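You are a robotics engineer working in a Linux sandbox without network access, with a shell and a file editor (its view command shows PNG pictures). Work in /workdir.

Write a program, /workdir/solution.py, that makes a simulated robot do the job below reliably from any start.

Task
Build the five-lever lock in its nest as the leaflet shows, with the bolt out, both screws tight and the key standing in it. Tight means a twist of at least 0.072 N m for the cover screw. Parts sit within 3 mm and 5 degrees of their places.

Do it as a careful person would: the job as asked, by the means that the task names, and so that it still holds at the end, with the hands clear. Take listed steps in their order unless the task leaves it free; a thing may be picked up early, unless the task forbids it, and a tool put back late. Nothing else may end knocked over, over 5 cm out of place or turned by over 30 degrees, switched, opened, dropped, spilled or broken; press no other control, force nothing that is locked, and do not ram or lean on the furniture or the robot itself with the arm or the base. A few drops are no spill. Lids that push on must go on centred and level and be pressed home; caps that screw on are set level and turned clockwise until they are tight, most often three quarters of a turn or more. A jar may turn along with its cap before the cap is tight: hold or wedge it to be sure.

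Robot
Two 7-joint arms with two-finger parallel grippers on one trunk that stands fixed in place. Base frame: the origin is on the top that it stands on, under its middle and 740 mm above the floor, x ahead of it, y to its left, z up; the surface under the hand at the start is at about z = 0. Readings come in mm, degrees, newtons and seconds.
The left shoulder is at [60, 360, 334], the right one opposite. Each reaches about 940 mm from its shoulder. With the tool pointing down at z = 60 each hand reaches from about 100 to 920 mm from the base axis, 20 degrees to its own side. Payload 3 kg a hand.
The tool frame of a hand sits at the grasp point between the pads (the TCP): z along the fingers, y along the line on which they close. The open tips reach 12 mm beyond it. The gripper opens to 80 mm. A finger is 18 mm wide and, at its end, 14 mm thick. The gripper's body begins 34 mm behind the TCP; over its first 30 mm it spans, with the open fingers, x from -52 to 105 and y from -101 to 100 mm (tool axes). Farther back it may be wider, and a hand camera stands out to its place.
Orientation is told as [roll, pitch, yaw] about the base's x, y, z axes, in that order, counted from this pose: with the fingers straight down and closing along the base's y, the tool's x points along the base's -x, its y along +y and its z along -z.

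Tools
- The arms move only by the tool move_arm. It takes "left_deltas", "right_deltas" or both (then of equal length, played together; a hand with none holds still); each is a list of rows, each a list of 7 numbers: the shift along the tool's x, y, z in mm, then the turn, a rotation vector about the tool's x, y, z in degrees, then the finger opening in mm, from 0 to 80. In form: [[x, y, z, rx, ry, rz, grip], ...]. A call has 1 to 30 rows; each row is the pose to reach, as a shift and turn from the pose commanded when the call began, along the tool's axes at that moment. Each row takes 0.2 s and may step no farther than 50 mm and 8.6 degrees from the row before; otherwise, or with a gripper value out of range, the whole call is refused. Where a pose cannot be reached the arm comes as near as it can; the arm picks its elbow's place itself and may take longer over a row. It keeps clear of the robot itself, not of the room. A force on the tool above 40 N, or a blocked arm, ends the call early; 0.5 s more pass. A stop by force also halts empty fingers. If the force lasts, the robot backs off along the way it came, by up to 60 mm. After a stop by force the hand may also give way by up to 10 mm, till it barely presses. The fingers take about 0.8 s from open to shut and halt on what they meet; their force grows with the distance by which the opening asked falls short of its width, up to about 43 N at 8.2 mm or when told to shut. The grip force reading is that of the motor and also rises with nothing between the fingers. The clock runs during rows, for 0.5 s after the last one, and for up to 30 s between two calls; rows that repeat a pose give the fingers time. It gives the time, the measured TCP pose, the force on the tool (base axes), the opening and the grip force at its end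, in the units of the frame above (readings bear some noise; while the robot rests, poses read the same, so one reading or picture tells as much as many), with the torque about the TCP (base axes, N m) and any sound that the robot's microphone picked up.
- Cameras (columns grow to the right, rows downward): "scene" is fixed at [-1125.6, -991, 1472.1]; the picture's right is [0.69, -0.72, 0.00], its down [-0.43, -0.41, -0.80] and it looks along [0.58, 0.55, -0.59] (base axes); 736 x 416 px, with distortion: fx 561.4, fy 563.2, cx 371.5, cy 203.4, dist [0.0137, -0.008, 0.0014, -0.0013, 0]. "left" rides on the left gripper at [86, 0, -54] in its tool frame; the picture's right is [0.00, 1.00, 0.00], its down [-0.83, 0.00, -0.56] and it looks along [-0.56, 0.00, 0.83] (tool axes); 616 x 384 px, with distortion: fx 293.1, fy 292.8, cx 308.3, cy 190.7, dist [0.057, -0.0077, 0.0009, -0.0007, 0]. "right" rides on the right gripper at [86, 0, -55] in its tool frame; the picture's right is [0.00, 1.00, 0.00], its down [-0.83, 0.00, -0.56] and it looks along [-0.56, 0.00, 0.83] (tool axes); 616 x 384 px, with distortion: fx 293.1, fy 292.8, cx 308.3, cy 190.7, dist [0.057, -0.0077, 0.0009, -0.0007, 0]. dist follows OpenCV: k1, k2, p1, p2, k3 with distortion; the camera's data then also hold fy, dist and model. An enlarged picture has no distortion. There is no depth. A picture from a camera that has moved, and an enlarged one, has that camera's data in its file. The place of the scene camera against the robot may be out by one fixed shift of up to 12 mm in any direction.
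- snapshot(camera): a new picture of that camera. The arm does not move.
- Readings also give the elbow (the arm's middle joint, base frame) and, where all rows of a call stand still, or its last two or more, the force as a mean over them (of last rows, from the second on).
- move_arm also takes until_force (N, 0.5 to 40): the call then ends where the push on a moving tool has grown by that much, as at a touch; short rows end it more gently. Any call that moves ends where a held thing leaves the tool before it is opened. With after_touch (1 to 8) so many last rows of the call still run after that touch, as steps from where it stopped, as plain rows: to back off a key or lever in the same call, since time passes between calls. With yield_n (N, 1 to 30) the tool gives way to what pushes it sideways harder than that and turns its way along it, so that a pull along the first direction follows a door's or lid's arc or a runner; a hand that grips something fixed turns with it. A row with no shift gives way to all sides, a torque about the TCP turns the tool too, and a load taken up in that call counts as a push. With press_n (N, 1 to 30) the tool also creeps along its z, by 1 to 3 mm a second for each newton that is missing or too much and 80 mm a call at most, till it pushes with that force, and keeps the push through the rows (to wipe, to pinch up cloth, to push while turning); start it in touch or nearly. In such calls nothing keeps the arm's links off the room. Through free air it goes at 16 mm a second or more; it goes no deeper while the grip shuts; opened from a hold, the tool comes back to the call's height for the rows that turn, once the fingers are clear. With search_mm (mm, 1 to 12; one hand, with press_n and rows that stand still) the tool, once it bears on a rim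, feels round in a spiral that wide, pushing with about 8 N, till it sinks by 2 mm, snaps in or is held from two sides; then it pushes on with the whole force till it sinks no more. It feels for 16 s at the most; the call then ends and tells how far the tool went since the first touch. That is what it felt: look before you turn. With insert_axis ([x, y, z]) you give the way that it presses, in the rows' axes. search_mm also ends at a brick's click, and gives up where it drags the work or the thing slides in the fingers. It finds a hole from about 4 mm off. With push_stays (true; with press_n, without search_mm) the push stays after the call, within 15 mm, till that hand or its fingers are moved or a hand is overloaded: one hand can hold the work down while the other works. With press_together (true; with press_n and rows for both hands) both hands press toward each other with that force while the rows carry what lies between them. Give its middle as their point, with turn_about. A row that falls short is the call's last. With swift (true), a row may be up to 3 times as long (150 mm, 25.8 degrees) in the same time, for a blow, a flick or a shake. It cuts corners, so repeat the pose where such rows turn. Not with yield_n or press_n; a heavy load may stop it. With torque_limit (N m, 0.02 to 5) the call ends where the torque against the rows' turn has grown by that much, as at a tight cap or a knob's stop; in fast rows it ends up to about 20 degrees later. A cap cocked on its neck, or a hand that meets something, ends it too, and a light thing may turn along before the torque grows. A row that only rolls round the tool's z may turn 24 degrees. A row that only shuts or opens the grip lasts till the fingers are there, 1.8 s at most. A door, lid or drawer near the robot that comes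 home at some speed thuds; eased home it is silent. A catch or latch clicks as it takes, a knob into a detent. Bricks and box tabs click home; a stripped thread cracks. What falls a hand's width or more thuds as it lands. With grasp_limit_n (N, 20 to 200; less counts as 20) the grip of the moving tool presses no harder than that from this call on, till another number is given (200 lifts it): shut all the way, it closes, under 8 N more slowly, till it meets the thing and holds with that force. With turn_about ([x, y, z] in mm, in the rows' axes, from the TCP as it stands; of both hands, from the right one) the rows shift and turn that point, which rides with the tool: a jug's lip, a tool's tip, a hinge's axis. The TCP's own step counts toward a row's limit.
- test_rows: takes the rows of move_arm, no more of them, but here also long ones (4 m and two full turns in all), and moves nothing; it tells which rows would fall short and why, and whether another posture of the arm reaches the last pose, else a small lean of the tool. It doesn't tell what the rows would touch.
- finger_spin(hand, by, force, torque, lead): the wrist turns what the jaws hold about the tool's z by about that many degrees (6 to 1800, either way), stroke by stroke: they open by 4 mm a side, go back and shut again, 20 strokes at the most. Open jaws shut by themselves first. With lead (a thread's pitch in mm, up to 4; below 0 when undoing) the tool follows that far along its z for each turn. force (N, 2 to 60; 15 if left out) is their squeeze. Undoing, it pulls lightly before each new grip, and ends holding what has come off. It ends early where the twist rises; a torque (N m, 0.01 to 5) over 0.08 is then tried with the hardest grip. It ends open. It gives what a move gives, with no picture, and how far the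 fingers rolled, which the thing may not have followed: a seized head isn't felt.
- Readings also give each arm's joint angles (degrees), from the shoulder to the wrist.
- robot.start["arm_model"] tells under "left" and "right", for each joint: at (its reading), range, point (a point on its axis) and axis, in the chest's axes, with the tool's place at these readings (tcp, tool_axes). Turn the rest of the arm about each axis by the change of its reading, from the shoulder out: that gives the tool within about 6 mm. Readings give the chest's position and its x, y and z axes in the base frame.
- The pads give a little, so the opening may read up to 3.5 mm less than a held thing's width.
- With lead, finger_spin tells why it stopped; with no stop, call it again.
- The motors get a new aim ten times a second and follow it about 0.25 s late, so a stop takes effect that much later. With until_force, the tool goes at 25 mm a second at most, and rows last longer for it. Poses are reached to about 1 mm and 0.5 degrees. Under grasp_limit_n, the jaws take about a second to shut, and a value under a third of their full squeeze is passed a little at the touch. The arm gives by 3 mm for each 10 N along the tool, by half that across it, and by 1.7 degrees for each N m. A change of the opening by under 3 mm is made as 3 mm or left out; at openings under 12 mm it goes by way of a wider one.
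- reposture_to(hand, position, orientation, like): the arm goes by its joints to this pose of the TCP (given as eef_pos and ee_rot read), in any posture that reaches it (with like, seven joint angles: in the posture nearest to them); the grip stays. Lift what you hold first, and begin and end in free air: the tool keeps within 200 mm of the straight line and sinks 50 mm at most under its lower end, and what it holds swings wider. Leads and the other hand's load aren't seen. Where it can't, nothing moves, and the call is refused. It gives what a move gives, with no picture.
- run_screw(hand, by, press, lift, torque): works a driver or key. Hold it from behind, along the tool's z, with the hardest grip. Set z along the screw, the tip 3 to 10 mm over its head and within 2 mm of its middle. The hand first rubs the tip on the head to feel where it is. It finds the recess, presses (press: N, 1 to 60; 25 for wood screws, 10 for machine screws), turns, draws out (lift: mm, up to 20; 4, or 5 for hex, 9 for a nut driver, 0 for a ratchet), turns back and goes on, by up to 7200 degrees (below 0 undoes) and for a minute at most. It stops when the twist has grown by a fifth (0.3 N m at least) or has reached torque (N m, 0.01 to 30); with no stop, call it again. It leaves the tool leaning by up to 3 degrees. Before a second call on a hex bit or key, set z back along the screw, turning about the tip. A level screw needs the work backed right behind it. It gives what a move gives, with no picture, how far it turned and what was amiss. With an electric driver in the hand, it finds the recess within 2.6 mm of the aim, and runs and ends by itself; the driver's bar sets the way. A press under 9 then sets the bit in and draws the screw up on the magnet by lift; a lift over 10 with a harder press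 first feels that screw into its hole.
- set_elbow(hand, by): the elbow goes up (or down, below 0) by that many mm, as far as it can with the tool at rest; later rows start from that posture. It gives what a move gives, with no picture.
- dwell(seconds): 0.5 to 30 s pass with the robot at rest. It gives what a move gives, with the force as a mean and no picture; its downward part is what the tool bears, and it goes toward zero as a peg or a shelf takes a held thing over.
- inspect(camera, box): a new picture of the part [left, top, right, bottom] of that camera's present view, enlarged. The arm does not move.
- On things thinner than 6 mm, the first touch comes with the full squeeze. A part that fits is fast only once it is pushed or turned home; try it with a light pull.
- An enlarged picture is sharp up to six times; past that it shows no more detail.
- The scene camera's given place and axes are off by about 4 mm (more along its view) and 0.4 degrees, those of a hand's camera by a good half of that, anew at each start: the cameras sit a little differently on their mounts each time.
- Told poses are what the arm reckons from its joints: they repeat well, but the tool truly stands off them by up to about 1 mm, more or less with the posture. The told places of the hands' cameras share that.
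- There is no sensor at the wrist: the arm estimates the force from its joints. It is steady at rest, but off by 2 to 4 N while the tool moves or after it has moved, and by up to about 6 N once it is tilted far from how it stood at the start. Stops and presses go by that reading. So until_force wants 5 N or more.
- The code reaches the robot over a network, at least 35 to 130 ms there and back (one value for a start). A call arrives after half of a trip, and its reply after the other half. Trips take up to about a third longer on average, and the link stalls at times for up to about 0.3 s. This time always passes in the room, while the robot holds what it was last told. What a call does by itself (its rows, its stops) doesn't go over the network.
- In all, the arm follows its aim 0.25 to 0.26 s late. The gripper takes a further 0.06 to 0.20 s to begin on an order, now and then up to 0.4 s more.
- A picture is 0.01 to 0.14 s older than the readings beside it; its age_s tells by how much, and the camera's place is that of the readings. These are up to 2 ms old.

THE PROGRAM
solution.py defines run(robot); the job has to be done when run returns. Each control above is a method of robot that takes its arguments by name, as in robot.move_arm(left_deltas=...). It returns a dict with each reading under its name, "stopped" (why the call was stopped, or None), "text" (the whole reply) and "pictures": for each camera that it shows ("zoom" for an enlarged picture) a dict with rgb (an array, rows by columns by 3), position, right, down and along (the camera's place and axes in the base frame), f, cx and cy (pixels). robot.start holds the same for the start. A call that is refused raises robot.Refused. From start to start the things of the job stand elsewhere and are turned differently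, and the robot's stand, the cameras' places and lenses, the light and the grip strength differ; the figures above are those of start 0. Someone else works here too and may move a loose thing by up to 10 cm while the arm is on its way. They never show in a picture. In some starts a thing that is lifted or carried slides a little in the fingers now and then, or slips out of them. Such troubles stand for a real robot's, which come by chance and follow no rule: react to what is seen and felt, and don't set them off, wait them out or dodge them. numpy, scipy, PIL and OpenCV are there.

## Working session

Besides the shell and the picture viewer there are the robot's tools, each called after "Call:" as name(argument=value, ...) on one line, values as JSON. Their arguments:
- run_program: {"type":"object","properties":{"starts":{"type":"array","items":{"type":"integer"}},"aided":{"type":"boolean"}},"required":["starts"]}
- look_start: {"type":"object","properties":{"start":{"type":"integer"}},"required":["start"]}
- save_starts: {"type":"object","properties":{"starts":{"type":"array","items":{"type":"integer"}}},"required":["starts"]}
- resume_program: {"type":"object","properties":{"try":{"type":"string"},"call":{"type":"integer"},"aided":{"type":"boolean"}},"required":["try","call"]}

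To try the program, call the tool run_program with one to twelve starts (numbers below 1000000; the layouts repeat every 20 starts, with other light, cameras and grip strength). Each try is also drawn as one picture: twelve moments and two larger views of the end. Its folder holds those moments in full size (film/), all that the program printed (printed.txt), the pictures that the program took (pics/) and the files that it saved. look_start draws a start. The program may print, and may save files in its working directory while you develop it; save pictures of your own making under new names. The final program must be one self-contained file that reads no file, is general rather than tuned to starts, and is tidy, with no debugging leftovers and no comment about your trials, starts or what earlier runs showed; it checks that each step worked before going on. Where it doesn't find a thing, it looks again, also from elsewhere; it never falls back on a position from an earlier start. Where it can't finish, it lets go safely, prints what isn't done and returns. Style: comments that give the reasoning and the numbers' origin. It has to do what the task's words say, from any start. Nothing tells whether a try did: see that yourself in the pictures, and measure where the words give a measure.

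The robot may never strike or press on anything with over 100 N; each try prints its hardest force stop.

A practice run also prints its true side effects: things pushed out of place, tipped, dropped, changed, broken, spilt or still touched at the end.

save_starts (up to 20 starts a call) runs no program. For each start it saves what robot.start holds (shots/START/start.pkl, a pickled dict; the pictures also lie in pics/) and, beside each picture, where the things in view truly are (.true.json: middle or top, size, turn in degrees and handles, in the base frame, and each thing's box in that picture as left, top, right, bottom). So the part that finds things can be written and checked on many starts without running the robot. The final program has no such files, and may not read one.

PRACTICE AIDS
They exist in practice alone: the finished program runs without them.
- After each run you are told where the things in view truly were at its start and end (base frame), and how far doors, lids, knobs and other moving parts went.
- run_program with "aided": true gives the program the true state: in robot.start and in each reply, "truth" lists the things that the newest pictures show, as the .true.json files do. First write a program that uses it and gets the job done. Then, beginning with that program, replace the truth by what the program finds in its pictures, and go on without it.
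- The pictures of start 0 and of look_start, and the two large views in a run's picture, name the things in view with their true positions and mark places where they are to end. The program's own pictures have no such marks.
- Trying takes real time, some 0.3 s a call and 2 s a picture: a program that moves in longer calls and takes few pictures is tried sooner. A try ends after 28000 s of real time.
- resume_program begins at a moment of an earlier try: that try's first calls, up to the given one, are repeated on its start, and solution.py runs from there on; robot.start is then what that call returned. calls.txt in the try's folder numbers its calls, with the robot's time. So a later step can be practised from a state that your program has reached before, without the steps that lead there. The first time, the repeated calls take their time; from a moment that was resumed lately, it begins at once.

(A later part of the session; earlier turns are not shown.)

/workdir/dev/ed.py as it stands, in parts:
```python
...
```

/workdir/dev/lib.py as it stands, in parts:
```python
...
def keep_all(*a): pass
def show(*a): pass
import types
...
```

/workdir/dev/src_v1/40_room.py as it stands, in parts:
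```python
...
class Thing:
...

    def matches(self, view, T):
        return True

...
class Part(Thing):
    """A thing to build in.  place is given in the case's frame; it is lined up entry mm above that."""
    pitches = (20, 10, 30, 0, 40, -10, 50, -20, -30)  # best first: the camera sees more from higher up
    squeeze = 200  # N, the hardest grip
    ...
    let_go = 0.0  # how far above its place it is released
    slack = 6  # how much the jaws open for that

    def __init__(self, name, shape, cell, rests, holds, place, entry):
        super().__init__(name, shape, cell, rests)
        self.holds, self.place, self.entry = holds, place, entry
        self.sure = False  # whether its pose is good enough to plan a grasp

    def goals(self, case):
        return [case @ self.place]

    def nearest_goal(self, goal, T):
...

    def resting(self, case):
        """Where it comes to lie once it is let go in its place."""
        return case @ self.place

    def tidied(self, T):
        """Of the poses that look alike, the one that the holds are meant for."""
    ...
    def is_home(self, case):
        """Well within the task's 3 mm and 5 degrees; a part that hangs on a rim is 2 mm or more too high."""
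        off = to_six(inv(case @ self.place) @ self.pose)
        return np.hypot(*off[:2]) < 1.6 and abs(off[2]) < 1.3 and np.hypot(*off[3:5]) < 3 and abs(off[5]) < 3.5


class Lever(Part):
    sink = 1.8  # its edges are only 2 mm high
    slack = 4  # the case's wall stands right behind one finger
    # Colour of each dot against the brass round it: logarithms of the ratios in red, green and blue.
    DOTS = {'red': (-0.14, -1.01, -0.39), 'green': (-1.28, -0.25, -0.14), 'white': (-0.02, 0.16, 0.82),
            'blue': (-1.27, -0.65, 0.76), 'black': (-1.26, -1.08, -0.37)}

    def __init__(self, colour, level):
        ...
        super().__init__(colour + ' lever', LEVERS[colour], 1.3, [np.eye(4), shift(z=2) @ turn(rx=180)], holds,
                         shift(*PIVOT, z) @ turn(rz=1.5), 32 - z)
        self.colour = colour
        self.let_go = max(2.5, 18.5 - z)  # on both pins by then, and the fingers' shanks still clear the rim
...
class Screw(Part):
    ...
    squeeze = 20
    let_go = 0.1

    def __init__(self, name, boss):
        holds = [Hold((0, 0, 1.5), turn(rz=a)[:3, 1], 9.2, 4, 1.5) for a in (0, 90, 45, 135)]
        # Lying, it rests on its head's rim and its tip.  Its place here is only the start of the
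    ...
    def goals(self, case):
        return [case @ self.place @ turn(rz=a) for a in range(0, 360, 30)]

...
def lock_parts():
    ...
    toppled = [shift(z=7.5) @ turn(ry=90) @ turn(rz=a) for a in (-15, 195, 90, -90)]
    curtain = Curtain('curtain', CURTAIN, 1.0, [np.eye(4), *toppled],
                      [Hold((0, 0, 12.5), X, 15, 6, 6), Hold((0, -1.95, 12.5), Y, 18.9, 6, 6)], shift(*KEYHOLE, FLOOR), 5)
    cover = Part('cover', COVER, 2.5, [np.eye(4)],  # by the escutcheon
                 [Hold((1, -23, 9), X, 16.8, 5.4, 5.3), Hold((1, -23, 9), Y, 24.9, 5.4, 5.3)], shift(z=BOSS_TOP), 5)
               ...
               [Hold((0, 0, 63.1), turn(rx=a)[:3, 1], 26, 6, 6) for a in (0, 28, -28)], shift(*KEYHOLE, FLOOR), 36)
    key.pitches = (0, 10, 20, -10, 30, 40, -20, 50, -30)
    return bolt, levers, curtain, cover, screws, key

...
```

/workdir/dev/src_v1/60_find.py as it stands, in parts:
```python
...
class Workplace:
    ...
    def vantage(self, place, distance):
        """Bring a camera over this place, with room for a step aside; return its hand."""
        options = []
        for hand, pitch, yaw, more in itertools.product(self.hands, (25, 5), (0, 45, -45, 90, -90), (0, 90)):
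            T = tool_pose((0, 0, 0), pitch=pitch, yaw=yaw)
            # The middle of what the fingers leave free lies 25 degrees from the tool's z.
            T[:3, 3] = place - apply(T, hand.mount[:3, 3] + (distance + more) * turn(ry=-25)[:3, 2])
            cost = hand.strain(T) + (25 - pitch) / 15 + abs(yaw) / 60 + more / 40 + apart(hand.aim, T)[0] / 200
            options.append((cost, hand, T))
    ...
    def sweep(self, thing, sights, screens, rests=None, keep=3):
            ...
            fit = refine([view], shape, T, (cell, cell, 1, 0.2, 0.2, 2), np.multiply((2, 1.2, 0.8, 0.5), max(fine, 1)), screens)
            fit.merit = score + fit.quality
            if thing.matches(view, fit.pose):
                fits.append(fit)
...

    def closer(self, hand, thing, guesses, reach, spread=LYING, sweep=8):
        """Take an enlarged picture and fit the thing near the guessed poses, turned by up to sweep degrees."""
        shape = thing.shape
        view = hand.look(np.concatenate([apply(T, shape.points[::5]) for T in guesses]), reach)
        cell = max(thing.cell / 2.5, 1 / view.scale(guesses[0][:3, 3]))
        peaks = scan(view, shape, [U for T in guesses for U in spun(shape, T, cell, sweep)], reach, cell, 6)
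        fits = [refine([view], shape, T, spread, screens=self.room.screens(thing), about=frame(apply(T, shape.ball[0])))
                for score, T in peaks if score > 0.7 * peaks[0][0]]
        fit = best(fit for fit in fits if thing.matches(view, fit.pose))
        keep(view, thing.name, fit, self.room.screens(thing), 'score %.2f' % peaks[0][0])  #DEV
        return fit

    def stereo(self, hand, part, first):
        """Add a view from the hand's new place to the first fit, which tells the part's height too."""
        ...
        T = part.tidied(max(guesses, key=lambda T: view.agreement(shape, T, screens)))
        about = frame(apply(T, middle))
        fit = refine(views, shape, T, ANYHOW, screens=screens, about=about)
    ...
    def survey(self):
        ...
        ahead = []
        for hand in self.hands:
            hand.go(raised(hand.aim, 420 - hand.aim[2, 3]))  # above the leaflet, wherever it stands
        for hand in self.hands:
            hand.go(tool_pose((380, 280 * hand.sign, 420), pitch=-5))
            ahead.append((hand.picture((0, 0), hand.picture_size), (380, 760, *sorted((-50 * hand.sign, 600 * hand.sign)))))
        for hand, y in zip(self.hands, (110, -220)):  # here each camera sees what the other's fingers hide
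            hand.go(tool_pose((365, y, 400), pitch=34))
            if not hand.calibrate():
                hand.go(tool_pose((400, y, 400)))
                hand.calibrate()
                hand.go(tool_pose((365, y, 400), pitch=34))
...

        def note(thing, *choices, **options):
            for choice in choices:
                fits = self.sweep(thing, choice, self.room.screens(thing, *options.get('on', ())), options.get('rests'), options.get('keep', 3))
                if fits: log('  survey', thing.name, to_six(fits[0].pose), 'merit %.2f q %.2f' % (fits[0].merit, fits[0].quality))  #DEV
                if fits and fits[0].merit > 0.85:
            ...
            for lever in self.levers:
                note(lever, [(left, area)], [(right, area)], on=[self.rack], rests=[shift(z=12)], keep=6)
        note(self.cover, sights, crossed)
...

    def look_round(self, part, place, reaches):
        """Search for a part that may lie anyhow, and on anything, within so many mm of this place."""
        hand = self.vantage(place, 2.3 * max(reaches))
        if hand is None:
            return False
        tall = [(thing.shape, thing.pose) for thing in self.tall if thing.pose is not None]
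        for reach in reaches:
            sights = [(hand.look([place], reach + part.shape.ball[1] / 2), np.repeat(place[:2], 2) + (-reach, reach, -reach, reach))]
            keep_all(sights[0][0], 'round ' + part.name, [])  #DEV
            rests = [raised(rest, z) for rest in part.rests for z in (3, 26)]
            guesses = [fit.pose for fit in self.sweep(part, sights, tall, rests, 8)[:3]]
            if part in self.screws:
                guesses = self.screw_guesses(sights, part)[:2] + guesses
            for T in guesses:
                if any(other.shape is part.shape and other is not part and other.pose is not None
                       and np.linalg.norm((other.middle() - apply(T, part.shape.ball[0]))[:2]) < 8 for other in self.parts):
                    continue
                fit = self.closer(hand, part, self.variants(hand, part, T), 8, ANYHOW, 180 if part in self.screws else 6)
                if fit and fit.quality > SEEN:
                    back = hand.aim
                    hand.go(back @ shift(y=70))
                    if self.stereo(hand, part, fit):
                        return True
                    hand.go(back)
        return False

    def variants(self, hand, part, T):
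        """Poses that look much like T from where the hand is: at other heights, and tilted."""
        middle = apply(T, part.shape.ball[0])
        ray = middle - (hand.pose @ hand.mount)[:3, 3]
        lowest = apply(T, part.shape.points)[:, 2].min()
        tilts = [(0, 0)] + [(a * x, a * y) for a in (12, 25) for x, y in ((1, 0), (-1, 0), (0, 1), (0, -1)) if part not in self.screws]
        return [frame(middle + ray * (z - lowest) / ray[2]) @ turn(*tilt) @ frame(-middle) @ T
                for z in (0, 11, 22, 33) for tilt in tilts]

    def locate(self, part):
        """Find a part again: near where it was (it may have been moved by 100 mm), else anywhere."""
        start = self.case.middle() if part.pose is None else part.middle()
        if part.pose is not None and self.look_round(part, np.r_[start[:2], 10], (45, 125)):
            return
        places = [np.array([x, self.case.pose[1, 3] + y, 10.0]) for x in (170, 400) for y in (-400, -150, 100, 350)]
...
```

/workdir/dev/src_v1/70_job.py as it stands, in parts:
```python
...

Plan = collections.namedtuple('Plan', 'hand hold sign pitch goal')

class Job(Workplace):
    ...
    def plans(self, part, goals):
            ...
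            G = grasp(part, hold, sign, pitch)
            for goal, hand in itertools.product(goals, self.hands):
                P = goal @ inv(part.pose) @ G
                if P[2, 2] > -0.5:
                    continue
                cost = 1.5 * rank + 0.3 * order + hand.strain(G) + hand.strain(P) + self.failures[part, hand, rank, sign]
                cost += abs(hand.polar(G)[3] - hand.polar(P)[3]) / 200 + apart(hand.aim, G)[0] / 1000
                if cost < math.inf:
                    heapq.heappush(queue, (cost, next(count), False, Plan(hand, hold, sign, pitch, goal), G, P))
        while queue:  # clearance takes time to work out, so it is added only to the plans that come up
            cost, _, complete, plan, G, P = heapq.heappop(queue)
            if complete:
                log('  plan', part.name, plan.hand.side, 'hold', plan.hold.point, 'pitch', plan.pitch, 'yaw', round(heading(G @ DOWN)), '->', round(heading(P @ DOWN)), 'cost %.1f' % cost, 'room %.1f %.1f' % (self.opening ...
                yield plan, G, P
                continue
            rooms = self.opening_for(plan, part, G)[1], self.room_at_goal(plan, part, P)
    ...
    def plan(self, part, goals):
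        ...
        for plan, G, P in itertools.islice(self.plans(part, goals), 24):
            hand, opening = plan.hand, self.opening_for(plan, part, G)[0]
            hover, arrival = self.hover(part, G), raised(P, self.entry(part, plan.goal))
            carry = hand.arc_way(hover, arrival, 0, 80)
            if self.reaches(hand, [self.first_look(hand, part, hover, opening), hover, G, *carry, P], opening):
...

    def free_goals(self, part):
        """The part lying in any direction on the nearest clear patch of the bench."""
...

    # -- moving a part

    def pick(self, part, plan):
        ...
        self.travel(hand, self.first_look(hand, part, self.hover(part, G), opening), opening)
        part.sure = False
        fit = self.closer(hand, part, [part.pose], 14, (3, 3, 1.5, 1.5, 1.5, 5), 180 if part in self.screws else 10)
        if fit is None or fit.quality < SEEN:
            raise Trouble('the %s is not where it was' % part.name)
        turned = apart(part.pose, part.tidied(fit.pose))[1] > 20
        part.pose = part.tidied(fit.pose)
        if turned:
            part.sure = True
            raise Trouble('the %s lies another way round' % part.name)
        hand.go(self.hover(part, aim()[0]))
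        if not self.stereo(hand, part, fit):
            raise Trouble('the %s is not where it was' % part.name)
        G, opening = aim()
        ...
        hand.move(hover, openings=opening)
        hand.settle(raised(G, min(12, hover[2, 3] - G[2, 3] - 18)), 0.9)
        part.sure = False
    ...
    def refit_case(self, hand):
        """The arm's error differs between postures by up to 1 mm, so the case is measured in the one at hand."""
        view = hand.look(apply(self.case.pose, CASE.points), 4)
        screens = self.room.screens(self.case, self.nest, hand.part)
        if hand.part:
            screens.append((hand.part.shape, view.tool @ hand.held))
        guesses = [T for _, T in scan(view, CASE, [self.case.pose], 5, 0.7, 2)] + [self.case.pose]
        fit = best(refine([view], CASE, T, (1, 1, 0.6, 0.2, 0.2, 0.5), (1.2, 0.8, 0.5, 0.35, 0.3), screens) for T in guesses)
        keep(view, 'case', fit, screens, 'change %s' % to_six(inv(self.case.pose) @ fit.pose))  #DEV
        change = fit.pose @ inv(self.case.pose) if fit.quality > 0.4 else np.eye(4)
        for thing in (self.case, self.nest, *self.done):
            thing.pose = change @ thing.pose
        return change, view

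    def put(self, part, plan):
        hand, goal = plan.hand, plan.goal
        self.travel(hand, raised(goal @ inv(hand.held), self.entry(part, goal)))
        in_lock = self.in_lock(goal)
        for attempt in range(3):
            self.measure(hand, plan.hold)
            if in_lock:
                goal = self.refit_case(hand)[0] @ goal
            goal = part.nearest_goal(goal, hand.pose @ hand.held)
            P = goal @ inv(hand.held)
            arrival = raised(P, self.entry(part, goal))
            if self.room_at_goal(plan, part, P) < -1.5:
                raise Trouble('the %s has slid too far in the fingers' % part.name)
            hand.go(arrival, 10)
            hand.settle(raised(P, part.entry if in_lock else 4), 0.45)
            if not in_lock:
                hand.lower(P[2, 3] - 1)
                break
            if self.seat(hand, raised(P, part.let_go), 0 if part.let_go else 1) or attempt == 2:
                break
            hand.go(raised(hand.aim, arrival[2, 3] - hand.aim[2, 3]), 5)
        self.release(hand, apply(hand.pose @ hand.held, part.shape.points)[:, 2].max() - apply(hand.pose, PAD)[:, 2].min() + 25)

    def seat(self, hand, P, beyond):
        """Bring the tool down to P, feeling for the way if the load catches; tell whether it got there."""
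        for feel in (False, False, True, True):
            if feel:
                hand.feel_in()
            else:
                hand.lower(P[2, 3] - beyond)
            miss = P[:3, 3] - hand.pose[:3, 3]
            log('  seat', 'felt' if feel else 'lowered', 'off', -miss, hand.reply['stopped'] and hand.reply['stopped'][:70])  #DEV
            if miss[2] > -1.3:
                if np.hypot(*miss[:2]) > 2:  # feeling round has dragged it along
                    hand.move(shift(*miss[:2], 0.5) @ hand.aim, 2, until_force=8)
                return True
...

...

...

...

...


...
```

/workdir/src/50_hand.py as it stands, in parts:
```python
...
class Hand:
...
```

```bash
cd /workdir; cat > /tmp/e.py <<'E'
exec(open('dev/ed.py').read())
# ---- parts
edit('40_room.py',
("""    slack = 6  # how much the jaws open for that
""","""    slack = 6  # how much the jaws open for that
    tip = 22  # from how steep a tilt it still falls flat when it is let go on the bench
    loose = (1.8, 1.6, 3, 4)  # how far off its place it may seem: sideways, in height, tilted and turned
"""),
("""        self.sure = False  # whether""","""        self.flats = rests[:1]  # the ways in which it is put down on the bench
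        self.sure = False  # whether"""),
("""        \"\"\"Well within the task's 3 mm and 5 degrees; a part that hangs on a rim is 2 mm or more too high.\"\"\"
        off = to_six(inv(case @ self.place) @ self.pose)
        return np.hypot(*off[:2]) < 1.6 and abs(off[2]) < 1.3 and np.hypot(*off[3:5]) < 3 and abs(off[5]) < 3.5
""","""        \"\"\"Within the task's 3 mm and 5 degrees; a part that hangs on a rim is 2.4 mm or more too high.\"\"\"
        off = to_six(inv(self.resting(case)) @ self.pose)
        return (np.abs([np.hypot(*off[:2]), off[2], np.hypot(*off[3:5]), off[5]]) < self.loose).all()

    def set_downs(self, flat):
        \"\"\"Poses on the bench from which it falls into this one, each with its tilt.

        Near the bench the tool can swing through only 80 degrees, too few to right a part that has toppled.
        \"\"\"
        tilts = [0] if self.pose[2, :3] @ flat[2, :3] > 0.7 else np.multiply((0, -0.5, 0.5, -1, 1), self.tip)
        about = frame(apply(flat, self.shape.ball[0]))
        tilted = [(about @ turn(*(a * axis)) @ inv(about) @ flat, abs(a)) for a in tilts for axis in ((X, Y) if a else (X,))]
        return [(raised(T, -apply(T, self.shape.points)[:, 2].min()), a) for T, a in tilted]
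"""),
("""    slack = 4  # the case's wall stands right behind one finger
""","""    slack = 4  # the case's wall stands right behind one finger
    tip = 70
    loose = (2.0, 2.8, 3.5, 5)  # one that hangs on a pin is 5.7 mm or more too high
"""),
("""    def matches(self, view, T):
        if lean(T) > 90:""","""    def resting(self, case):
        return case @ frame(self.place[:3, 3])

    def matches(self, view, T):
        if lean(T) > 90:"""),
("""                         shift(*PIVOT, z) @ turn(rz=1.5), 32 - z)
""","""                         shift(*PIVOT, z) @ turn(rz=1.5), 32 - z)  # turned a little, to make room at the wall
"""),
("""    let_go = 0.1

""","""    let_go = 0.1
    tip = 50

"""),
("""    key.pitches = (0, 10, 20, -10, 30, 40, -20, 50, -30)
""","""    key.pitches, key.flats = (0, 10, 20, -10, 30, 40, -20, 50, -30), key.rests[1:]
    key.loose = (2.0, 2.5, 4, 5)
"""))
# ---- finding
edit('60_find.py',
("""            fit.merit = score + fit.quality
""","""            fit.merit = score + fit.quality
"""),
("""    def closer(self, hand, thing, guesses, reach, spread=LYING, sweep=8):
        \"\"\"Take an enlarged picture and fit the thing near the guessed poses, turned by up to sweep degrees.\"\"\"
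        shape = thing.shape
""","""    def closer(self, hand, thing, guesses, reach, spread=LYING, sweep=8, screens=None):
        \"\"\"Take an enlarged picture and fit the thing near the guessed poses, turned by up to sweep degrees.\"\"\"
        shape, screens = thing.shape, self.room.screens(thing) if screens is None else screens
"""),
("screens=self.room.screens(thing), about=frame(apply(T, shape.ball[0])))","screens=screens, about=frame(apply(T, shape.ball[0])))"),
("keep(view, thing.name, fit, self.room.screens(thing), 'score","keep(view, thing.name, fit, screens, 'score"),
("""        def note(thing, *choices, **options):
            for choice in choices:
                fits = self.sweep(thing, choice, self.room.screens(thing, *options.get('on', ())), options.get('rests'), options.get('keep', 3))
""","""        def note(thing, *choices, on=None, **options):
            \"\"\"Search these sets of views in turn; return the hand that saw the thing.\"\"\"
            for choice in choices:
                fits = self.sweep(thing, choice, self.room.screens(thing, on), **options)
"""),
("on=[self.rack], rests","on=self.rack, rests"))
cut('60_find.py',"    def stereo(self","        about = frame(apply(T, middle))",'''    def stereo(self, hand, part, first, doubt=12):
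        """Add a view from the hand's new place to the first fit, whose height may be off by doubt mm."""
        shape, middle = part.shape, part.shape.ball[0]
        ray = apply(first.pose, middle) - first.views[0].eye[:3, 3]
        guesses = [shift(*(ray * dz / ray[2])) @ first.pose for dz in sorted(np.arange(-doubt, doubt + 0.1, 0.75), key=abs)]
        view = hand.look(np.concatenate([apply(T, shape.points) for T in guesses[-2:]]), 6)
        views, screens = first.views + [view], self.room.screens(part)
        T = part.tidied(max(guesses, key=lambda T: view.agreement(shape, T)))
''')
cut('60_find.py',"    def look_round(self","    def locate(self",'''    def look_round(self, part, place, reaches):
        """Search for a part that may lie anyhow, and on anything, within so many mm of this place."""
        hand = self.vantage(place, 2.3 * max(reaches))
        if hand is None:
            return False
        # Till two views tell the part's height, there is no knowing what else could hide it.
        tall = [(thing.shape, thing.pose) for thing in self.tall if thing.pose is not None]
        taken = [other.middle() for other in self.parts if other.shape is part.shape and other is not part and other.pose is not None]
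        fits = []
        for reach in reaches:
            sights = [(hand.look([place], reach + part.shape.ball[1] / 2), np.repeat(place[:2], 2) + (-reach, reach, -reach, reach))]
            keep_all(sights[0][0], 'round ' + part.name, [])  #DEV
            rests = [raised(rest, z) for rest in part.rests for z in (3, 26)]
            guesses = [fit.pose for fit in self.sweep(part, sights, tall, rests, 8)[:4]]
            if part in self.screws:
                guesses = self.screw_guesses(sights, part)[:2] + guesses
            for T in guesses:
                if all(np.linalg.norm((middle - apply(T, part.shape.ball[0]))[:2]) > 8 for middle in taken):
                    fit = self.closer(hand, part, self.variants(hand, part, T), 7, ANYHOW, 180 if part in self.screws else 6, tall)
                    fits += [fit] if fit and fit.quality > 0.4 else []
                    taken += [apply(T, part.shape.ball[0])] if part in self.screws else []
                if fits and best(fits).quality > 0.8:
                    break
            if fits and best(fits).quality > 0.65:
                break
        if fits:
            hand.go(hand.aim @ shift(y=70))
        return any(self.stereo(hand, part, fit, 30) for fit in sorted(fits, key=lambda fit: -fit.merit)[:4])

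    def variants(self, hand, part, T):
        """Poses that look much like T from where the hand is: tilted, and down on the bench or up on the lock."""
        middle = apply(T, part.shape.ball[0])
        ray = middle - (hand.pose @ hand.mount)[:3, 3]
        if part in self.screws:
            poses = [frame(middle) @ turn(ry=a) @ frame(-SCREW.ball[0]) for a in (0, 55, 77, 100, 180)]
        else:
            tilts = [(0, 0)] + [(a * x, a * y) for a in (14, 30) for x, y in arc(0, 0, 1, n=6)]
            poses = [frame(middle) @ turn(*tilt) @ frame(-middle) @ T for tilt in tilts]
        return [shift(*(ray * (z - apply(U, part.shape.points)[:, 2].min()) / ray[2])) @ U for U in poses for z in (4, 26)]

''')
# ---- job
edit('70_job.py',
("'hand hold sign pitch goal')","'hand hold sign pitch goal cost')"),
("""        options = []
        for more in (14, 9, 5):
            opening = max(plan.hold.width + more, 14)
            # Raised a little, since the tips may stop on what the part lies on.
            room = self.room.clearance(plan.hand.body(raised(G, part.sink + 1.8), opening), part)
""","""        # Raised a little: the tips may stop on what the part lies on, and the arm's error may put that under the bench.
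        G = raised(G, part.sink + 1.8 - min(0, apply(part.pose, part.shape.points)[:, 2].min()))
        options = []
        for more in (14, 9, 5, 3):
            opening = max(plan.hold.width + more, 14)
            room = self.room.clearance(plan.hand.body(G, opening), part)
"""),
("""        \"\"\"All ways to bring the part to one of the goals in a single grasp, the best first.\"\"\"""",
 """        \"\"\"All ways to bring the part to one of the goals (pose, cost) in a single grasp, the best first.\"\"\""""),
("""            for goal, hand in itertools.product(goals, self.hands):
                P = goal @ inv(part.pose) @ G
                if P[2, 2] > -0.5:
                    continue
                cost = 1.5 * rank + 0.3 * order + hand.strain(G) + hand.strain(P) + self.failures[part, hand, rank, sign]
                cost += abs(hand.polar(G)[3] - hand.polar(P)[3]) / 200 + apart(hand.aim, G)[0] / 1000
                if cost < math.inf:
                    heapq.heappush(queue, (cost, next(count), False, Plan(hand, hold, sign, pitch, goal), G, P))
""","""            for hand in self.hands:
                first = 1.5 * rank + 0.3 * order + hand.strain(G) + self.failures[part, hand, rank, sign] + apart(hand.aim, G)[0] / 1000
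                twist = hand.polar(G)[3]
                for goal, cost in goals if first < math.inf else ():
                    P = goal @ inv(part.pose) @ G
                    if P[2, 2] < -0.4:  # the tool leans by 66 degrees at most
                        cost += first + hand.strain(P) + abs(hand.polar(P)[3] - twist) / 200
                        if cost < math.inf:
                            heapq.heappush(queue, (cost, next(count), False, Plan(hand, hold, sign, pitch, goal, cost), G, P))
"""),
("""                log('  plan', part.name, plan.hand.side, 'hold', plan.hold.point, 'pitch', plan.pitch, 'yaw', round(heading(G @ DOWN)), '->', round(heading(P @ DOWN)), 'cost %.1f' % cost, 'room %.1f %.1f' % (self.opening_for(plan, part, G)[1], self.room_at_goal(plan, part, P)))  #DEV
                yield plan, G, P
""","""                yield plan._replace(cost=cost), G, P
"""),
("""            hand, opening = plan.hand, self.opening_for(plan, part, G)[0]
""","""            hand, opening = plan.hand, self.opening_for(plan, part, G)[0]
            log('  plan', part.name, plan.hand.side, 'hold', plan.hold.point, 'pitch', plan.pitch, 'yaw', round(heading(G @ DOWN)), '->', round(heading(P @ DOWN)), 'lean', round(lean(P @ DOWN)), 'cost %.1f' % plan.cost, 'room %.1f %.1f' % (self.opening_for(plan, part, G)[1], self.room_at_goal(plan, part, P)), '' if self.in_lock(plan.goal) else to_six(plan.goal))  #DEV
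"""),
("""        turned = apart(part.pose, part.tidied(fit.pose))[1] > 20
        part.pose = part.tidied(fit.pose)
        if turned:
            part.sure = True
            raise Trouble('the %s lies another way round' % part.name)
""","""        turned = apart(part.pose, part.tidied(fit.pose))[1] > 20
        part.pose, part.sure = part.tidied(fit.pose), True
        if turned:
            raise Trouble('the %s lies another way round' % part.name)
"""),
("""        if not self.stereo(hand, part, fit):
            raise""","""        part.sure = False
        if not self.stereo(hand, part, fit):
            raise"""),
("hover[2, 3] - G[2, 3] - 18)), 0.9)","hover[2, 3] - G[2, 3] - 18)), min(0.9, (opening - hold.width) / 7))"),
("""        view = hand.look(apply(self.case.pose, CASE.points), 4)
""","""        shape = self.case.shape
        view = hand.look(apply(self.case.pose, shape.points), 4)
"""),
("""        guesses = [T for _, T in scan(view, CASE, [self.case.pose], 5, 0.7, 2)] + [self.case.pose]
        fit = best(refine([view], CASE, T,""","""        guesses = [T for _, T in scan(view, shape, [self.case.pose], 4, 0.7, 2)] + [self.case.pose]
        fit = best(refine([view], shape, T,"""),
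("change = fit.pose @ inv(self.case.pose) if fit.quality > 0.4 else np.eye(4)","change = fit.pose @ inv(self.case.pose) if fit.quality > SEEN else np.eye(4)"),
("        return change, view\n","        return change\n"))
cut('70_job.py',"    def free_goals(self","    # -- moving a part",'''    def spare_place(self, part):
        """The middle of the nearest patch of bench with room for the part and the fingers."""
        ring = np.array([(x, y, 1) for r in (0.5, 1) for x, y in arc(0, 0, r * (part.shape.ball[1] + 25), n=16)])

        def worth(place):
            # The hand's body reaches 110 mm to the sides, and only the tall things come up to it.
            room = min(thing.shape.distance(apply(inv(thing.pose), place + ring)).min() - 90 * (thing in self.tall)
                       for thing in self.room.things if thing.pose is not None and thing is not part)
            return min(room, 30) - np.linalg.norm(place - part.middle()) / 30

        return max((np.array([x, y, 0.0]) for x in range(160, 461, 30) for y in range(-330, 331, 30)), key=worth)

    def spare_goals(self, part):
        """Ways to put the part down on the bench, each with the cost of taking it on into the lock from there."""
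        place, goals, trial = self.spare_place(part), [], copy.copy(part)
        pose, part.pose = part.pose, None  # it won't be in its own way
        onward = {}
        for (i, flat), yaw in itertools.product(enumerate(part.flats), range(0, 360, 30)):
            spot = frame(place) @ turn(rz=yaw) @ shift(*-apply(flat, part.shape.ball[0])[:2])
            trial.pose = spot @ flat
            cost = next((plan.cost for plan, _, _ in self.plans(trial, part.goals(self.case.pose))), 30)
            trial.pose = pose
            goals += [(spot @ T, cost + tilt / 20) for T, tilt in trial.set_downs(flat)]
        part.pose = pose
        return goals

''')
edit('70_job.py',("        onward = {}\n",""),("for (i, flat), yaw in itertools.product(enumerate(part.flats),","for flat, yaw in itertools.product(part.flats,"))
edit('40_room.py',("""        return [case @ self.place]
""","""        return [(case @ self.place, 0)]
"""),("[case @ self.place @ turn(rz=a) for a in range(0, 360, 30)]","[(case @ self.place @ turn(rz=a), 0) for a in range(0, 360, 30)]"))
cut('70_job.py',"    def put(self","    def release(self",'''    def put(self, part, plan):
        hand, goal = plan.hand, plan.goal
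        arrival = raised(goal @ inv(hand.held), self.entry(part, goal))
        in_lock = self.in_lock(goal)
        if in_lock and part is self.cover:  # from straight above, it would hide the whole case
            aside = min((raised(arrival @ shift(y=y), 12) for y in (-85, 85)), key=lambda T: apart(hand.aim, T)[0])
            self.travel(hand, aside)
            goal = self.refit_case(hand) @ goal
            hand.go(raised(goal @ inv(hand.held), self.entry(part, goal)), 25)
        else:
            self.travel(hand, arrival)
        for attempt in range(3):
            self.measure(hand, plan.hold)
            if in_lock and part is not self.cover:
                goal = self.refit_case(hand) @ goal
            goal = part.nearest_goal(goal, hand.pose @ hand.held)
            P = goal @ inv(hand.held)
            arrival = raised(P, self.entry(part, goal))
            if self.room_at_goal(plan, part, P) < -1.5:
                raise Trouble('the %s has slid too far in the fingers' % part.name)
            if apart(hand.aim, arrival)[0] > 3 or apart(hand.aim, arrival)[1] > 2:
                hand.go(arrival, 10)
            hand.settle(raised(P, part.entry if in_lock else 4), 0.45 if in_lock else 2)
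            if not in_lock:
                hand.lower(P[2, 3] - 2)
                break
            short = self.seat(hand, raised(P, part.let_go), 0 if part.let_go else 1)
            if short < (1.3 if attempt < 2 else 2.2):  # the last time, the look afterwards has to decide
                break
            hand.go(raised(hand.aim, arrival[2, 3] - hand.aim[2, 3]), 5)
        else:
            raise Trouble('the %s does not go into its place' % part.name)
        self.release(hand)

    def seat(self, hand, P, beyond):
        """Bring the tool down to P, feeling for the way if the load catches; return how far it fell short."""
        for feel in (False, False, True):  # the force reading wavers, so a first touch may be none
            if feel:
                hand.feel_in()
            else:
                hand.lower(P[2, 3] - beyond)
            miss = P[:3, 3] - hand.pose[:3, 3]
            log('  seat', 'felt' if feel else 'lowered', 'off', -miss, hand.reply['stopped'] and hand.reply['stopped'][:70])  #DEV
            if miss[2] > -1.3:
                if np.hypot(*miss[:2]) > 2:  # feeling round has dragged it along
                    hand.move(shift(*miss[:2], 0.5) @ hand.aim, 2, until_force=8)
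                break
        return -miss[2]

''')
cut('70_job.py',"    def release(self","    def carry(self",'''    def release(self, hand):
        """Let go, and rise till the fingertips are 25 mm above the part."""
        part, hand.part = hand.part, None
        part.pose, part.sure = hand.pose @ hand.held, False
        hand.grip(max(hand.gap + part.slack, 14))
        hand.rise(apply(part.pose, part.shape.points)[:, 2].max() - apply(hand.pose, PAD)[:, 2].min() + 25, 10)

    def confirm(self, hand, part):
        """Look whether the part that was just let go lies in its place."""
        self.refit_case(hand)
        goal = part.resting(self.case.pose)
        fit = self.closer(hand, part, [goal, raised(goal, 3)], 3, (1, 1, 1, 1.5, 1.5, 3), 5)
        if fit and fit.quality > SEEN:
            log('  placed', part.name, 'off', to_six(inv(goal) @ fit.pose))  #DEV
            part.pose = fit.pose
            part.sure = part.is_home(self.case.pose)
        if not part.sure:
            raise Trouble('the %s does not look seated' % part.name)

    def shift_aside(self, part):
        plan = self.plan(part, self.spare_goals(part))
        if plan is None:
            part.sure = False
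            raise Trouble('no hand can grasp the %s' % part.name)
        self.carry(part, plan)
        part.sure = any(part.pose[2, :3] @ flat[2, :3] > 0.99 for flat in part.flats)

''')
edit('70_job.py',("self.release(hand, 40)","self.release(hand)"))
cut('70_job.py',"    def build_in(self","    def lying_on(self",'''    def bring(self, part):
        """Take the part into the lock, or else to where it is easier to grasp."""
        burden = self.lying_on(part)
        if burden:
            self.locate(burden)
            self.shift_aside(burden)
        plan = self.plan(part, part.goals(self.case.pose))
        if plan is None:
            self.shift_aside(part)
        else:
            self.carry(part, plan)
            self.confirm(plan.hand, part)

    def build_in(self, part):
        for _ in range(12):
            try:
                if not part.sure:
                    self.locate(part)
                if not part.is_home(self.case.pose):
                    self.bring(part)
                if part.is_home(self.case.pose):
                    if part in self.screws:
                        self.tighten(part)
                    return
            except Trouble as trouble:
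                print(trouble)
                self.recover()
                if part.pose is None:
                    break
        raise Trouble('the %s could not be put in' % part.name)

''')
edit('70_job.py',("""            if part in self.screws:
                self.tighten(part)
            self.done.append(part)
""","""            self.done.append(part)
            if part is self.cover:  # from here on, case and cover are seen as one, and nothing under the cover
                self.case.shape = SHUT_CASE
                self.room.things = [thing for thing in self.room.things if thing not in (*self.levers, self.curtain, part)]
"""),("""        for part in self.parts:
            log('====='""","""        for part in self.parts:
            if skipped(part): continue  #DEV
            log('====='"""))
edit('50_hand.py',("""        for i in range(0, len(poses), 20):
""","""        poses, openings = mishap(self, poses, openings)  #DEV
        for i in range(0, len(poses), 20):
"""))
E
python3 /tmp/e.py; cat >> dev/devkit.py <<'E'

ONLY, DROP = None, 0
def skipped(part): return ONLY is not None and not any(w in part.name for w in ONLY)
_drops = collections.Counter(); _rng = [None]
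def mishap(hand, poses, openings):
    """practice only: open the fingers at a random moment of a carry"""
    if not DROP or not hand.part or len(poses) < 6 or _drops[hand.part.name] >= 1: return poses, openings
    if _rng[0] is None: _rng[0] = np.random.default_rng(int(abs(hand.mount[0, 3]) * 1e4))
    if apart(poses[0], poses[-1])[0] < 60 or _rng[0].random() > DROP: return poses, openings
    _drops[hand.part.name] += 1
    i = int(_rng[0].integers(2, len(poses) + 2))
    poses = (list(poses) + [poses[-1]] * 8)
    openings = list(openings) + [0] * 8
    openings[i:i + 2] = [max(hand.gap + 7, 14)] * 2
    log('  PRACTICE DROP', hand.part.name, 'row', i, 'of', len(poses) - 8, (poses[i] @ hand.held)[:3, 3])
    hand.read(hand.robot.move_arm(**hand.rows(poses[:min(i, 29)][:29], openings[:min(i, 29)][:29]))) if i > 17 else None
    if i > 17:
        hand.aim = poses[:min(i, 29)][-1]; poses, openings = poses[min(i, 29):], openings[min(i, 29):]; i -= min(i, 29)
    poses = poses[:i + 3]; openings = openings[:i + 3]
    hand.read(hand.robot.move_arm(**hand.rows(poses, openings))); hand.aim = poses[-1]
    return [hand.aim] * 3, [0] * 3
E
sed -i 's/^def show(\*a): pass/def show(*a): pass\ndef mishap(h,p,o): return p,o/' dev/lib.py
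cat > dev/p1.py <<'E'
exec(open('dev/fake.py').read())
def first(job,part,goals):
    t=time.time()
    for plan,G,P in job.plans(part,goals):
        return '%s %s hold %s pitch %d yaw %d->%d lean %d cost %.1f goal %s (%.1fs)'%(part.name,plan.hand.side,plan.hold.point,plan.pitch,heading(G@DOWN),heading(P@DOWN),lean(P@DOWN),plan.cost,to_six(plan.goal),time.time()-t)
    return '%s NONE (%.1fs)'%(part.name,time.time()-t)
job=job_of(2)
def case(part,T):
    was=part.pose; part.pose=part.tidied(T)
    print(' direct',first(job,part,part.goals(job.case.pose)))
    t=time.time(); g=job.spare_goals(part); print('   spare %.1fs'%(time.time()-t),len(g),first(job,part,g)); part.pose=was
for yaw in (0,70,200):
    S=shift(420,-60)@turn(rz=yaw); print('yaw',yaw)
    case(job.levers[0],S); case(job.levers[0],S@job.levers[0].rests[1])
    case(job.curtain,S@job.curtain.rests[1]); case(job.curtain,S@job.curtain.rests[3])
    case(job.bolt,S@job.bolt.rests[1]); case(job.screws[0],S@job.screws[0].rests[1]); case(job.screws[0],S@job.screws[0].rests[0]); case(job.key,S@job.key.rests[1])
E
python3 dev/p1.py 2>&1 | cut -c1-170
```

```text
yaw 0
 direct red lever right hold (-47, 0, 1) pitch 20 yaw 180->91 lean 20 cost 4.2 goal [315.   14.   14.    0.    0.  -88.5] (0.7s)
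   spare 6.4s 12 red lever right hold (-47, 0, 1) pitch 20 yaw 180->149 lean 20 cost 5.1 goal [ 446.87 -256.79   -0.5     0.      0.    -30.  ] (1.2s)
 direct red lever NONE (0.0s)
   spare 6.2s 108 red lever NONE (0.7s)
 direct curtain NONE (0.1s)
   spare 0.9s 108 curtain NONE (8.3s)
 direct curtain NONE (0.1s)
   spare 1.0s 108 curtain NONE (9.9s)
 direct bolt NONE (0.1s)
   spare 1.5s 108 bolt right hold (-39.35, 0, 12) pitch -20 yaw 90->-30 lean 47 cost 6.1 goal [ 402.89 -331.73    4.87   13.27  -22.99 -118.27] (4.1s)
 direct screw 1 NONE (0.0s)
   spare 14.3s 108 screw 1 NONE (15.1s)
 direct screw 1 NONE (1.6s)
   spare 13.2s 12 screw 1 NONE (3.5s)
 direct key right hold (0, 0, 63.1) pitch -30 yaw 180->90 lean 59 cost 4.4 goal [284.  47.  11.   0.   0. -90.] (0.1s)
   spare 3.7s 120 key right hold (0, 0, 63.1) pitch 0 yaw 0->-59 lean 0 cost 6.7 goal [ 410.98 -207.05    2.9    46.72   80.93  -46.72] (2.2s)
yaw 70
 direct red lever NONE (0.5s)
   spare 5.8s 12 red lever right hold (-23, 0, 1) pitch 20 yaw 160->30 lean 20 cost 6.4 goal [ 436.21 -262.97   -0.5     0.      0.    -60.  ] (2.0s)
 direct red lever NONE (0.0s)
   spare 5.6s 108 red lever NONE (0.8s)
 direct curtain NONE (0.1s)
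   spare 0.9s 108 curtain NONE (7.7s)
 direct curtain NONE (0.1s)
   spare 0.9s 108 curtain left hold (0, 0, 12.5) pitch -30 yaw -110->180 lean 48 cost 4.6 goal [ 426.32 -240.      2.18    8.64    8.64   89.7 ] (2.8s)
 direct bolt NONE (0.1s)
   spare 1.0s 108 bolt NONE (9.6s)
 direct screw 1 NONE (0.0s)
   spare 12.8s 108 screw 1 NONE (17.8s)
 direct screw 1 NONE (1.6s)
   spare 16.8s 12 screw 1 right hold (0, 0, 1.5) pitch 0 yaw 70->-59 lean 0 cost 5.3 goal [ 431.9  -243.29    4.76   40.07   69.41  -50.38] (0.9s)
 direct key NONE (0.2s)
   spare 3.1s 120 key right hold (0, 0, 63.1) pitch 0 yaw 70->-59 lean 0 cost 7.0 goal [ 410.98 -207.05    2.9    46.72   80.93  -46.72] (1.3s)
yaw 200
 direct red lever right hold (-47, 0, 1) pitch 20 yaw 19->91 lean 19 cost 3.4 goal [315.   14.   14.    0.    0.  -88.5] (0.4s)
   spare 6.6s 12 red lever right hold (-47, 0, 1) pitch 20 yaw 19->0 lean 19 cost 4.3 goal [ 407.   -233.89   -0.5     0.      0.    180.  ] (0.8s)
 direct red lever NONE (0.0s)
   spare 9.0s 108 red lever NONE (1.4s)
 direct curtain NONE (0.2s)
   spare 1.7s 108 curtain NONE (12.4s)
 direct curtain NONE (0.1s)
   spare 1.0s 108 curtain NONE (13.6s)
 direct bolt NONE (0.1s)
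   spare 1.0s 108 bolt right hold (-39.35, 0, 12) pitch 40 yaw 109->120 lean 27 cost 3.1 goal [ 401.64 -332.94    4.87    7.69  -28.69 -147.6 ] (1.2s)
 direct screw 1 NONE (0.0s)
   spare 14.0s 108 screw 1 NONE (16.6s)
 direct screw 1 NONE (1.6s)
   spare 14.1s 12 screw 1 NONE (3.9s)
 direct key left hold (0, 0, 63.1) pitch 40 yaw -132->-60 lean 55 cost 6.4 goal [284.  47.  11.   0.   0. -90.] (0.3s)
   spare 3.3s 120 key right hold (0, 0, 63.1) pitch 0 yaw 19->59 lean 0 cost 6.5 goal [ 449.03 -207.05    2.9    90.73   52.38  -90.73] (2.2s)
```

```bash
cd /workdir; cat > /tmp/e.py <<'E'
exec(open('dev/ed.py').read())
edit('40_room.py',
("pitches = (20, 10, 30, 0, 40, -10, 50, -20, -30)  #","pitches = (20, 10, 30, 0, 40, -10, 46, -20, -30)  #"),
("key.pitches, key.flats = (0, 10, 20, -10, 30, 40, -20, 50, -30)","key.pitches, key.flats = (0, 10, 20, -10, 30, 40, -20, 46, -30)"),
("    tip = 70\n","    tip = 74\n"),
("""    curtain = Curtain('curtain', CURTAIN, 1.0, [np.eye(4), *toppled],
                      [Hold((0, 0, 12.5), X, 15, 6, 6), Hold((0, -1.95, 12.5), Y, 18.9, 6, 6)], shift(*KEYHOLE, FLOOR), 5)
""","""    holds = [Hold((0, 0, 12.5), X, 15, 6, 6), Hold((0, -1.95, 12.5), Y, 18.9, 6, 6)]
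    holds += [Hold((1.3 * side, -2.1, 12.5), turn(rz=15 * side)[:3, 1], 19.7, 6, 6) for side in (-1, 1)]  # level once it has toppled
    curtain = Curtain('curtain', CURTAIN, 1.0, [np.eye(4), *toppled], holds, shift(*KEYHOLE, FLOOR), 5)
"""))
edit('70_job.py',("""                    if P[2, 2] < -0.4:  # the tool leans by 66 degrees at most
                        cost += first + hand.strain(P) + abs(hand.polar(P)[3] - twist) / 200
""","""                    if lean(P @ DOWN) < 78:
                        cost += first + hand.strain(P) + abs(hand.polar(P)[3] - twist) / 200 + max(0, lean(P @ DOWN) - 50) / 10
"""))
E
python3 /tmp/e.py; python3 - <<'E'
exec(open('dev/fake.py').read())
c=lock_parts()[2]
for r in c.rests[1:3]:
    for h in c.holds:
        ax=r[:3,:3]@h.axis; P=apply(r,c.shape.points); e=(P-apply(r,h.point))@ax
        print(ax.round(2), e.min().round(2), e.max().round(2), 'heights', P[e.argmin(),2].round(1), P[e.argmax(),2].round(1), apply(r,h.point)[2].round(1), P[:,2].min().round(2))
E
sed -i 's/S=shift(420,-60)/S=shift(430,-230)/' dev/p1.py;  python3 dev/p1.py 2>&1 | cut -c1-170
```

```text
[ 0.   -0.26 -0.97] -7.41 7.41 heights 14.4 0.0 7.5 0.04
[ 0.    0.97 -0.26] -9.45 9.45 heights 12.8 5.6 8.0 0.04
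[ 0.    0.87 -0.5 ] -9.84 9.83 heights 14.9 3.2 9.3 0.04
[-0.  1.  0.] -9.84 9.83 heights 6.0 8.2 6.8 0.04
[-0.   -0.26  0.97] -7.41 7.41 heights 0.0 14.4 7.5 0.04
[ 0.   -0.97 -0.26] -9.45 9.45 heights 6.9 5.6 8.0 0.04
[ 0. -1. -0.] -9.84 9.83 heights 6.0 8.2 6.8 0.04
[ 0.   -0.87 -0.5 ] -9.84 9.83 heights 14.9 3.2 9.3 0.04
yaw 0
 direct red lever left hold (-47, 0, 1) pitch 20 yaw 0->-88 lean 20 cost 3.8 goal [315.   14.   14.    0.    0.  -88.5] (0.4s)
   spare 5.9s 12 red lever right hold (-47, 0, 1) pitch 20 yaw 0->-30 lean 20 cost 4.6 goal [ 446.87 -256.79   -0.5     0.      0.    -30.  ] (0.6s)
 direct red lever NONE (0.0s)
   spare 5.9s 108 red lever NONE (3.8s)
 direct curtain NONE (0.5s)
   spare 1.3s 108 curtain right hold (1.3, -2.1, 12.5) pitch -30 yaw -180->161 lean 49 cost 9.9 goal [ 429.45 -237.43    1.41    2.88   10.75  -29.91] (35.0s)
 direct curtain NONE (0.2s)
   spare 1.3s 108 curtain right hold (0, 0, 12.5) pitch 40 yaw 0->0 lean 27 cost 3.5 goal [ 424.73 -240.      4.27   17.26   17.26   88.79] (1.8s)
 direct bolt NONE (0.1s)
   spare 1.0s 108 bolt right hold (-39.35, 0, 12) pitch -30 yaw 90->0 lean 48 cost 4.1 goal [ 401.72 -330.05    2.48    8.64   -8.64  -89.7 ] (0.2s)
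 direct screw 1 NONE (0.0s)
   spare 13.9s 108 screw 1 NONE (23.9s)
 direct screw 1 left hold (0, 0, 1.5) pitch 0 yaw 180->-90 lean 76 cost 7.6 goal [334.    1.   40.4   0.    0.   90. ] (2.1s)
   spare 15.1s 12 screw 1 right hold (0, 0, 1.5) pitch 40 yaw 180->120 lean 39 cost 4.1 goal [ 431.9  -243.29    4.76   40.07   69.41  -50.38] (0.8s)
 direct key right hold (0, 0, 63.1) pitch -30 yaw 180->90 lean 59 cost 5.4 goal [284.  47.  11.   0.   0. -90.] (0.1s)
   spare 4.3s 120 key right hold (0, 0, 63.1) pitch 0 yaw 0->-59 lean 0 cost 7.7 goal [ 410.98 -207.05    2.9    46.72   80.93  -46.72] (3.1s)
yaw 70
 direct red lever NONE (0.6s)
   spare 6.2s 12 red lever right hold (-47, 0, 1) pitch 20 yaw 70->119 lean 20 cost 4.8 goal [ 423.79 -217.03   -0.5     0.      0.    120.  ] (0.3s)
 direct red lever NONE (0.0s)
   spare 6.0s 108 red lever right hold (-47, 0, 1) pitch -30 yaw 70->120 lean 75 cost 13.7 goal [ 427.4  -247.71    7.55   38.53   66.74  -51.13] (1.2s)
 direct curtain NONE (0.3s)
   spare 1.3s 108 curtain NONE (31.9s)
 direct curtain NONE (0.1s)
   spare 1.2s 108 curtain right hold (0, 0, 12.5) pitch 30 yaw 70->120 lean 37 cost 4.9 goal [ 432.64 -244.57    4.27    7.69  -28.69 -147.6 ] (4.8s)
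 direct bolt NONE (0.1s)
   spare 1.0s 108 bolt right hold (-39.35, 0, 12) pitch 40 yaw -20->120 lean 27 cost 3.5 goal [ 401.64 -332.94    4.87    7.69  -28.69 -147.6 ] (1.3s)
 direct screw 1 NONE (0.0s)
   spare 13.6s 108 screw 1 NONE (24.5s)
 direct screw 1 left hold (0, 0, 1.5) pitch 0 yaw -110->-90 lean 76 cost 7.3 goal [334.    1.   40.4   0.    0.   90. ] (1.5s)
   spare 14.4s 12 screw 1 right hold (0, 0, 1.5) pitch -30 yaw 70->89 lean 30 cost 4.7 goal [ 430.   -236.2     4.76  -59.61   59.61   74.94] (0.6s)
 direct key right hold (0, 0, 63.1) pitch -20 yaw -138->37 lean 72 cost 11.7 goal [284.  47.  11.   0.   0. -90.] (0.5s)
   spare 3.8s 120 key right hold (0, 0, 63.1) pitch 0 yaw 42->122 lean 0 cost 9.3 goal [ 462.95 -259.02    2.9  -110.4    29.58  110.4 ] (3.7s)
yaw 200
 direct red lever right hold (-47, 0, 1) pitch 20 yaw 19->91 lean 19 cost 3.2 goal [315.   14.   14.    0.    0.  -88.5] (0.5s)
   spare 6.4s 12 red lever right hold (-47, 0, 1) pitch 20 yaw 19->30 lean 19 cost 4.2 goal [ 407.03 -246.21   -0.5    -0.     -0.   -150.  ] (0.4s)
 direct red lever NONE (0.0s)
   spare 6.1s 108 red lever right hold (-47, 0, 1) pitch -30 yaw -160->149 lean 75 cost 14.8 goal [ 431.6  -247.98    7.55   19.35   72.2   -25.67] (3.0s)
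 direct curtain NONE (0.5s)
   spare 1.7s 108 curtain left hold (1.3, -2.1, 12.5) pitch 46 yaw -160->-138 lean 23 cost 9.4 goal [ 433.98 -239.96    2.77   28.69    7.69 -147.6 ] (22.4s)
 direct curtain NONE (0.2s)
   spare 1.3s 108 curtain left hold (0, 0, 12.5) pitch 40 yaw -160->-150 lean 27 cost 3.5 goal [ 434.57 -237.36    4.27   19.94  -11.51  -59.23] (1.2s)
 direct bolt NONE (0.3s)
   spare 1.1s 108 bolt right hold (-39.35, 0, 12) pitch 30 yaw 109->120 lean 37 cost 5.0 goal [ 401.64 -332.94    4.87    7.69  -28.69 -147.6 ] (4.4s)
 direct screw 1 NONE (0.0s)
   spare 14.5s 108 screw 1 left hold (0, 0, 1.5) pitch 50 yaw -160->180 lean 2 cost 6.7 goal [ 426.89 -240.      5.45 -161.09    0.     80.32] (2.1s)
 direct screw 1 left hold (0, 0, 1.5) pitch 45 yaw -160->-149 lean 31 cost 2.5 goal [ 334.     1.    40.4   -0.    -0.  -150. ] (1.2s)
   spare 19.1s 12 screw 1 left hold (0, 0, 1.5) pitch 45 yaw -160->180 lean 44 cost 4.0 goal [ 426.2  -240.      4.76 -112.05    0.    140.87] (0.7s)
 direct key left hold (0, 0, 63.1) pitch 40 yaw -160->-89 lean 49 cost 4.8 goal [284.  47.  11.   0.   0. -90.] (0.1s)
   spare 4.6s 120 key right hold (0, 0, 63.1) pitch 0 yaw 19->30 lean 0 cost 7.1 goal [ 432.95 -220.97    2.9   110.4    29.58 -110.4 ] (1.6s)
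```

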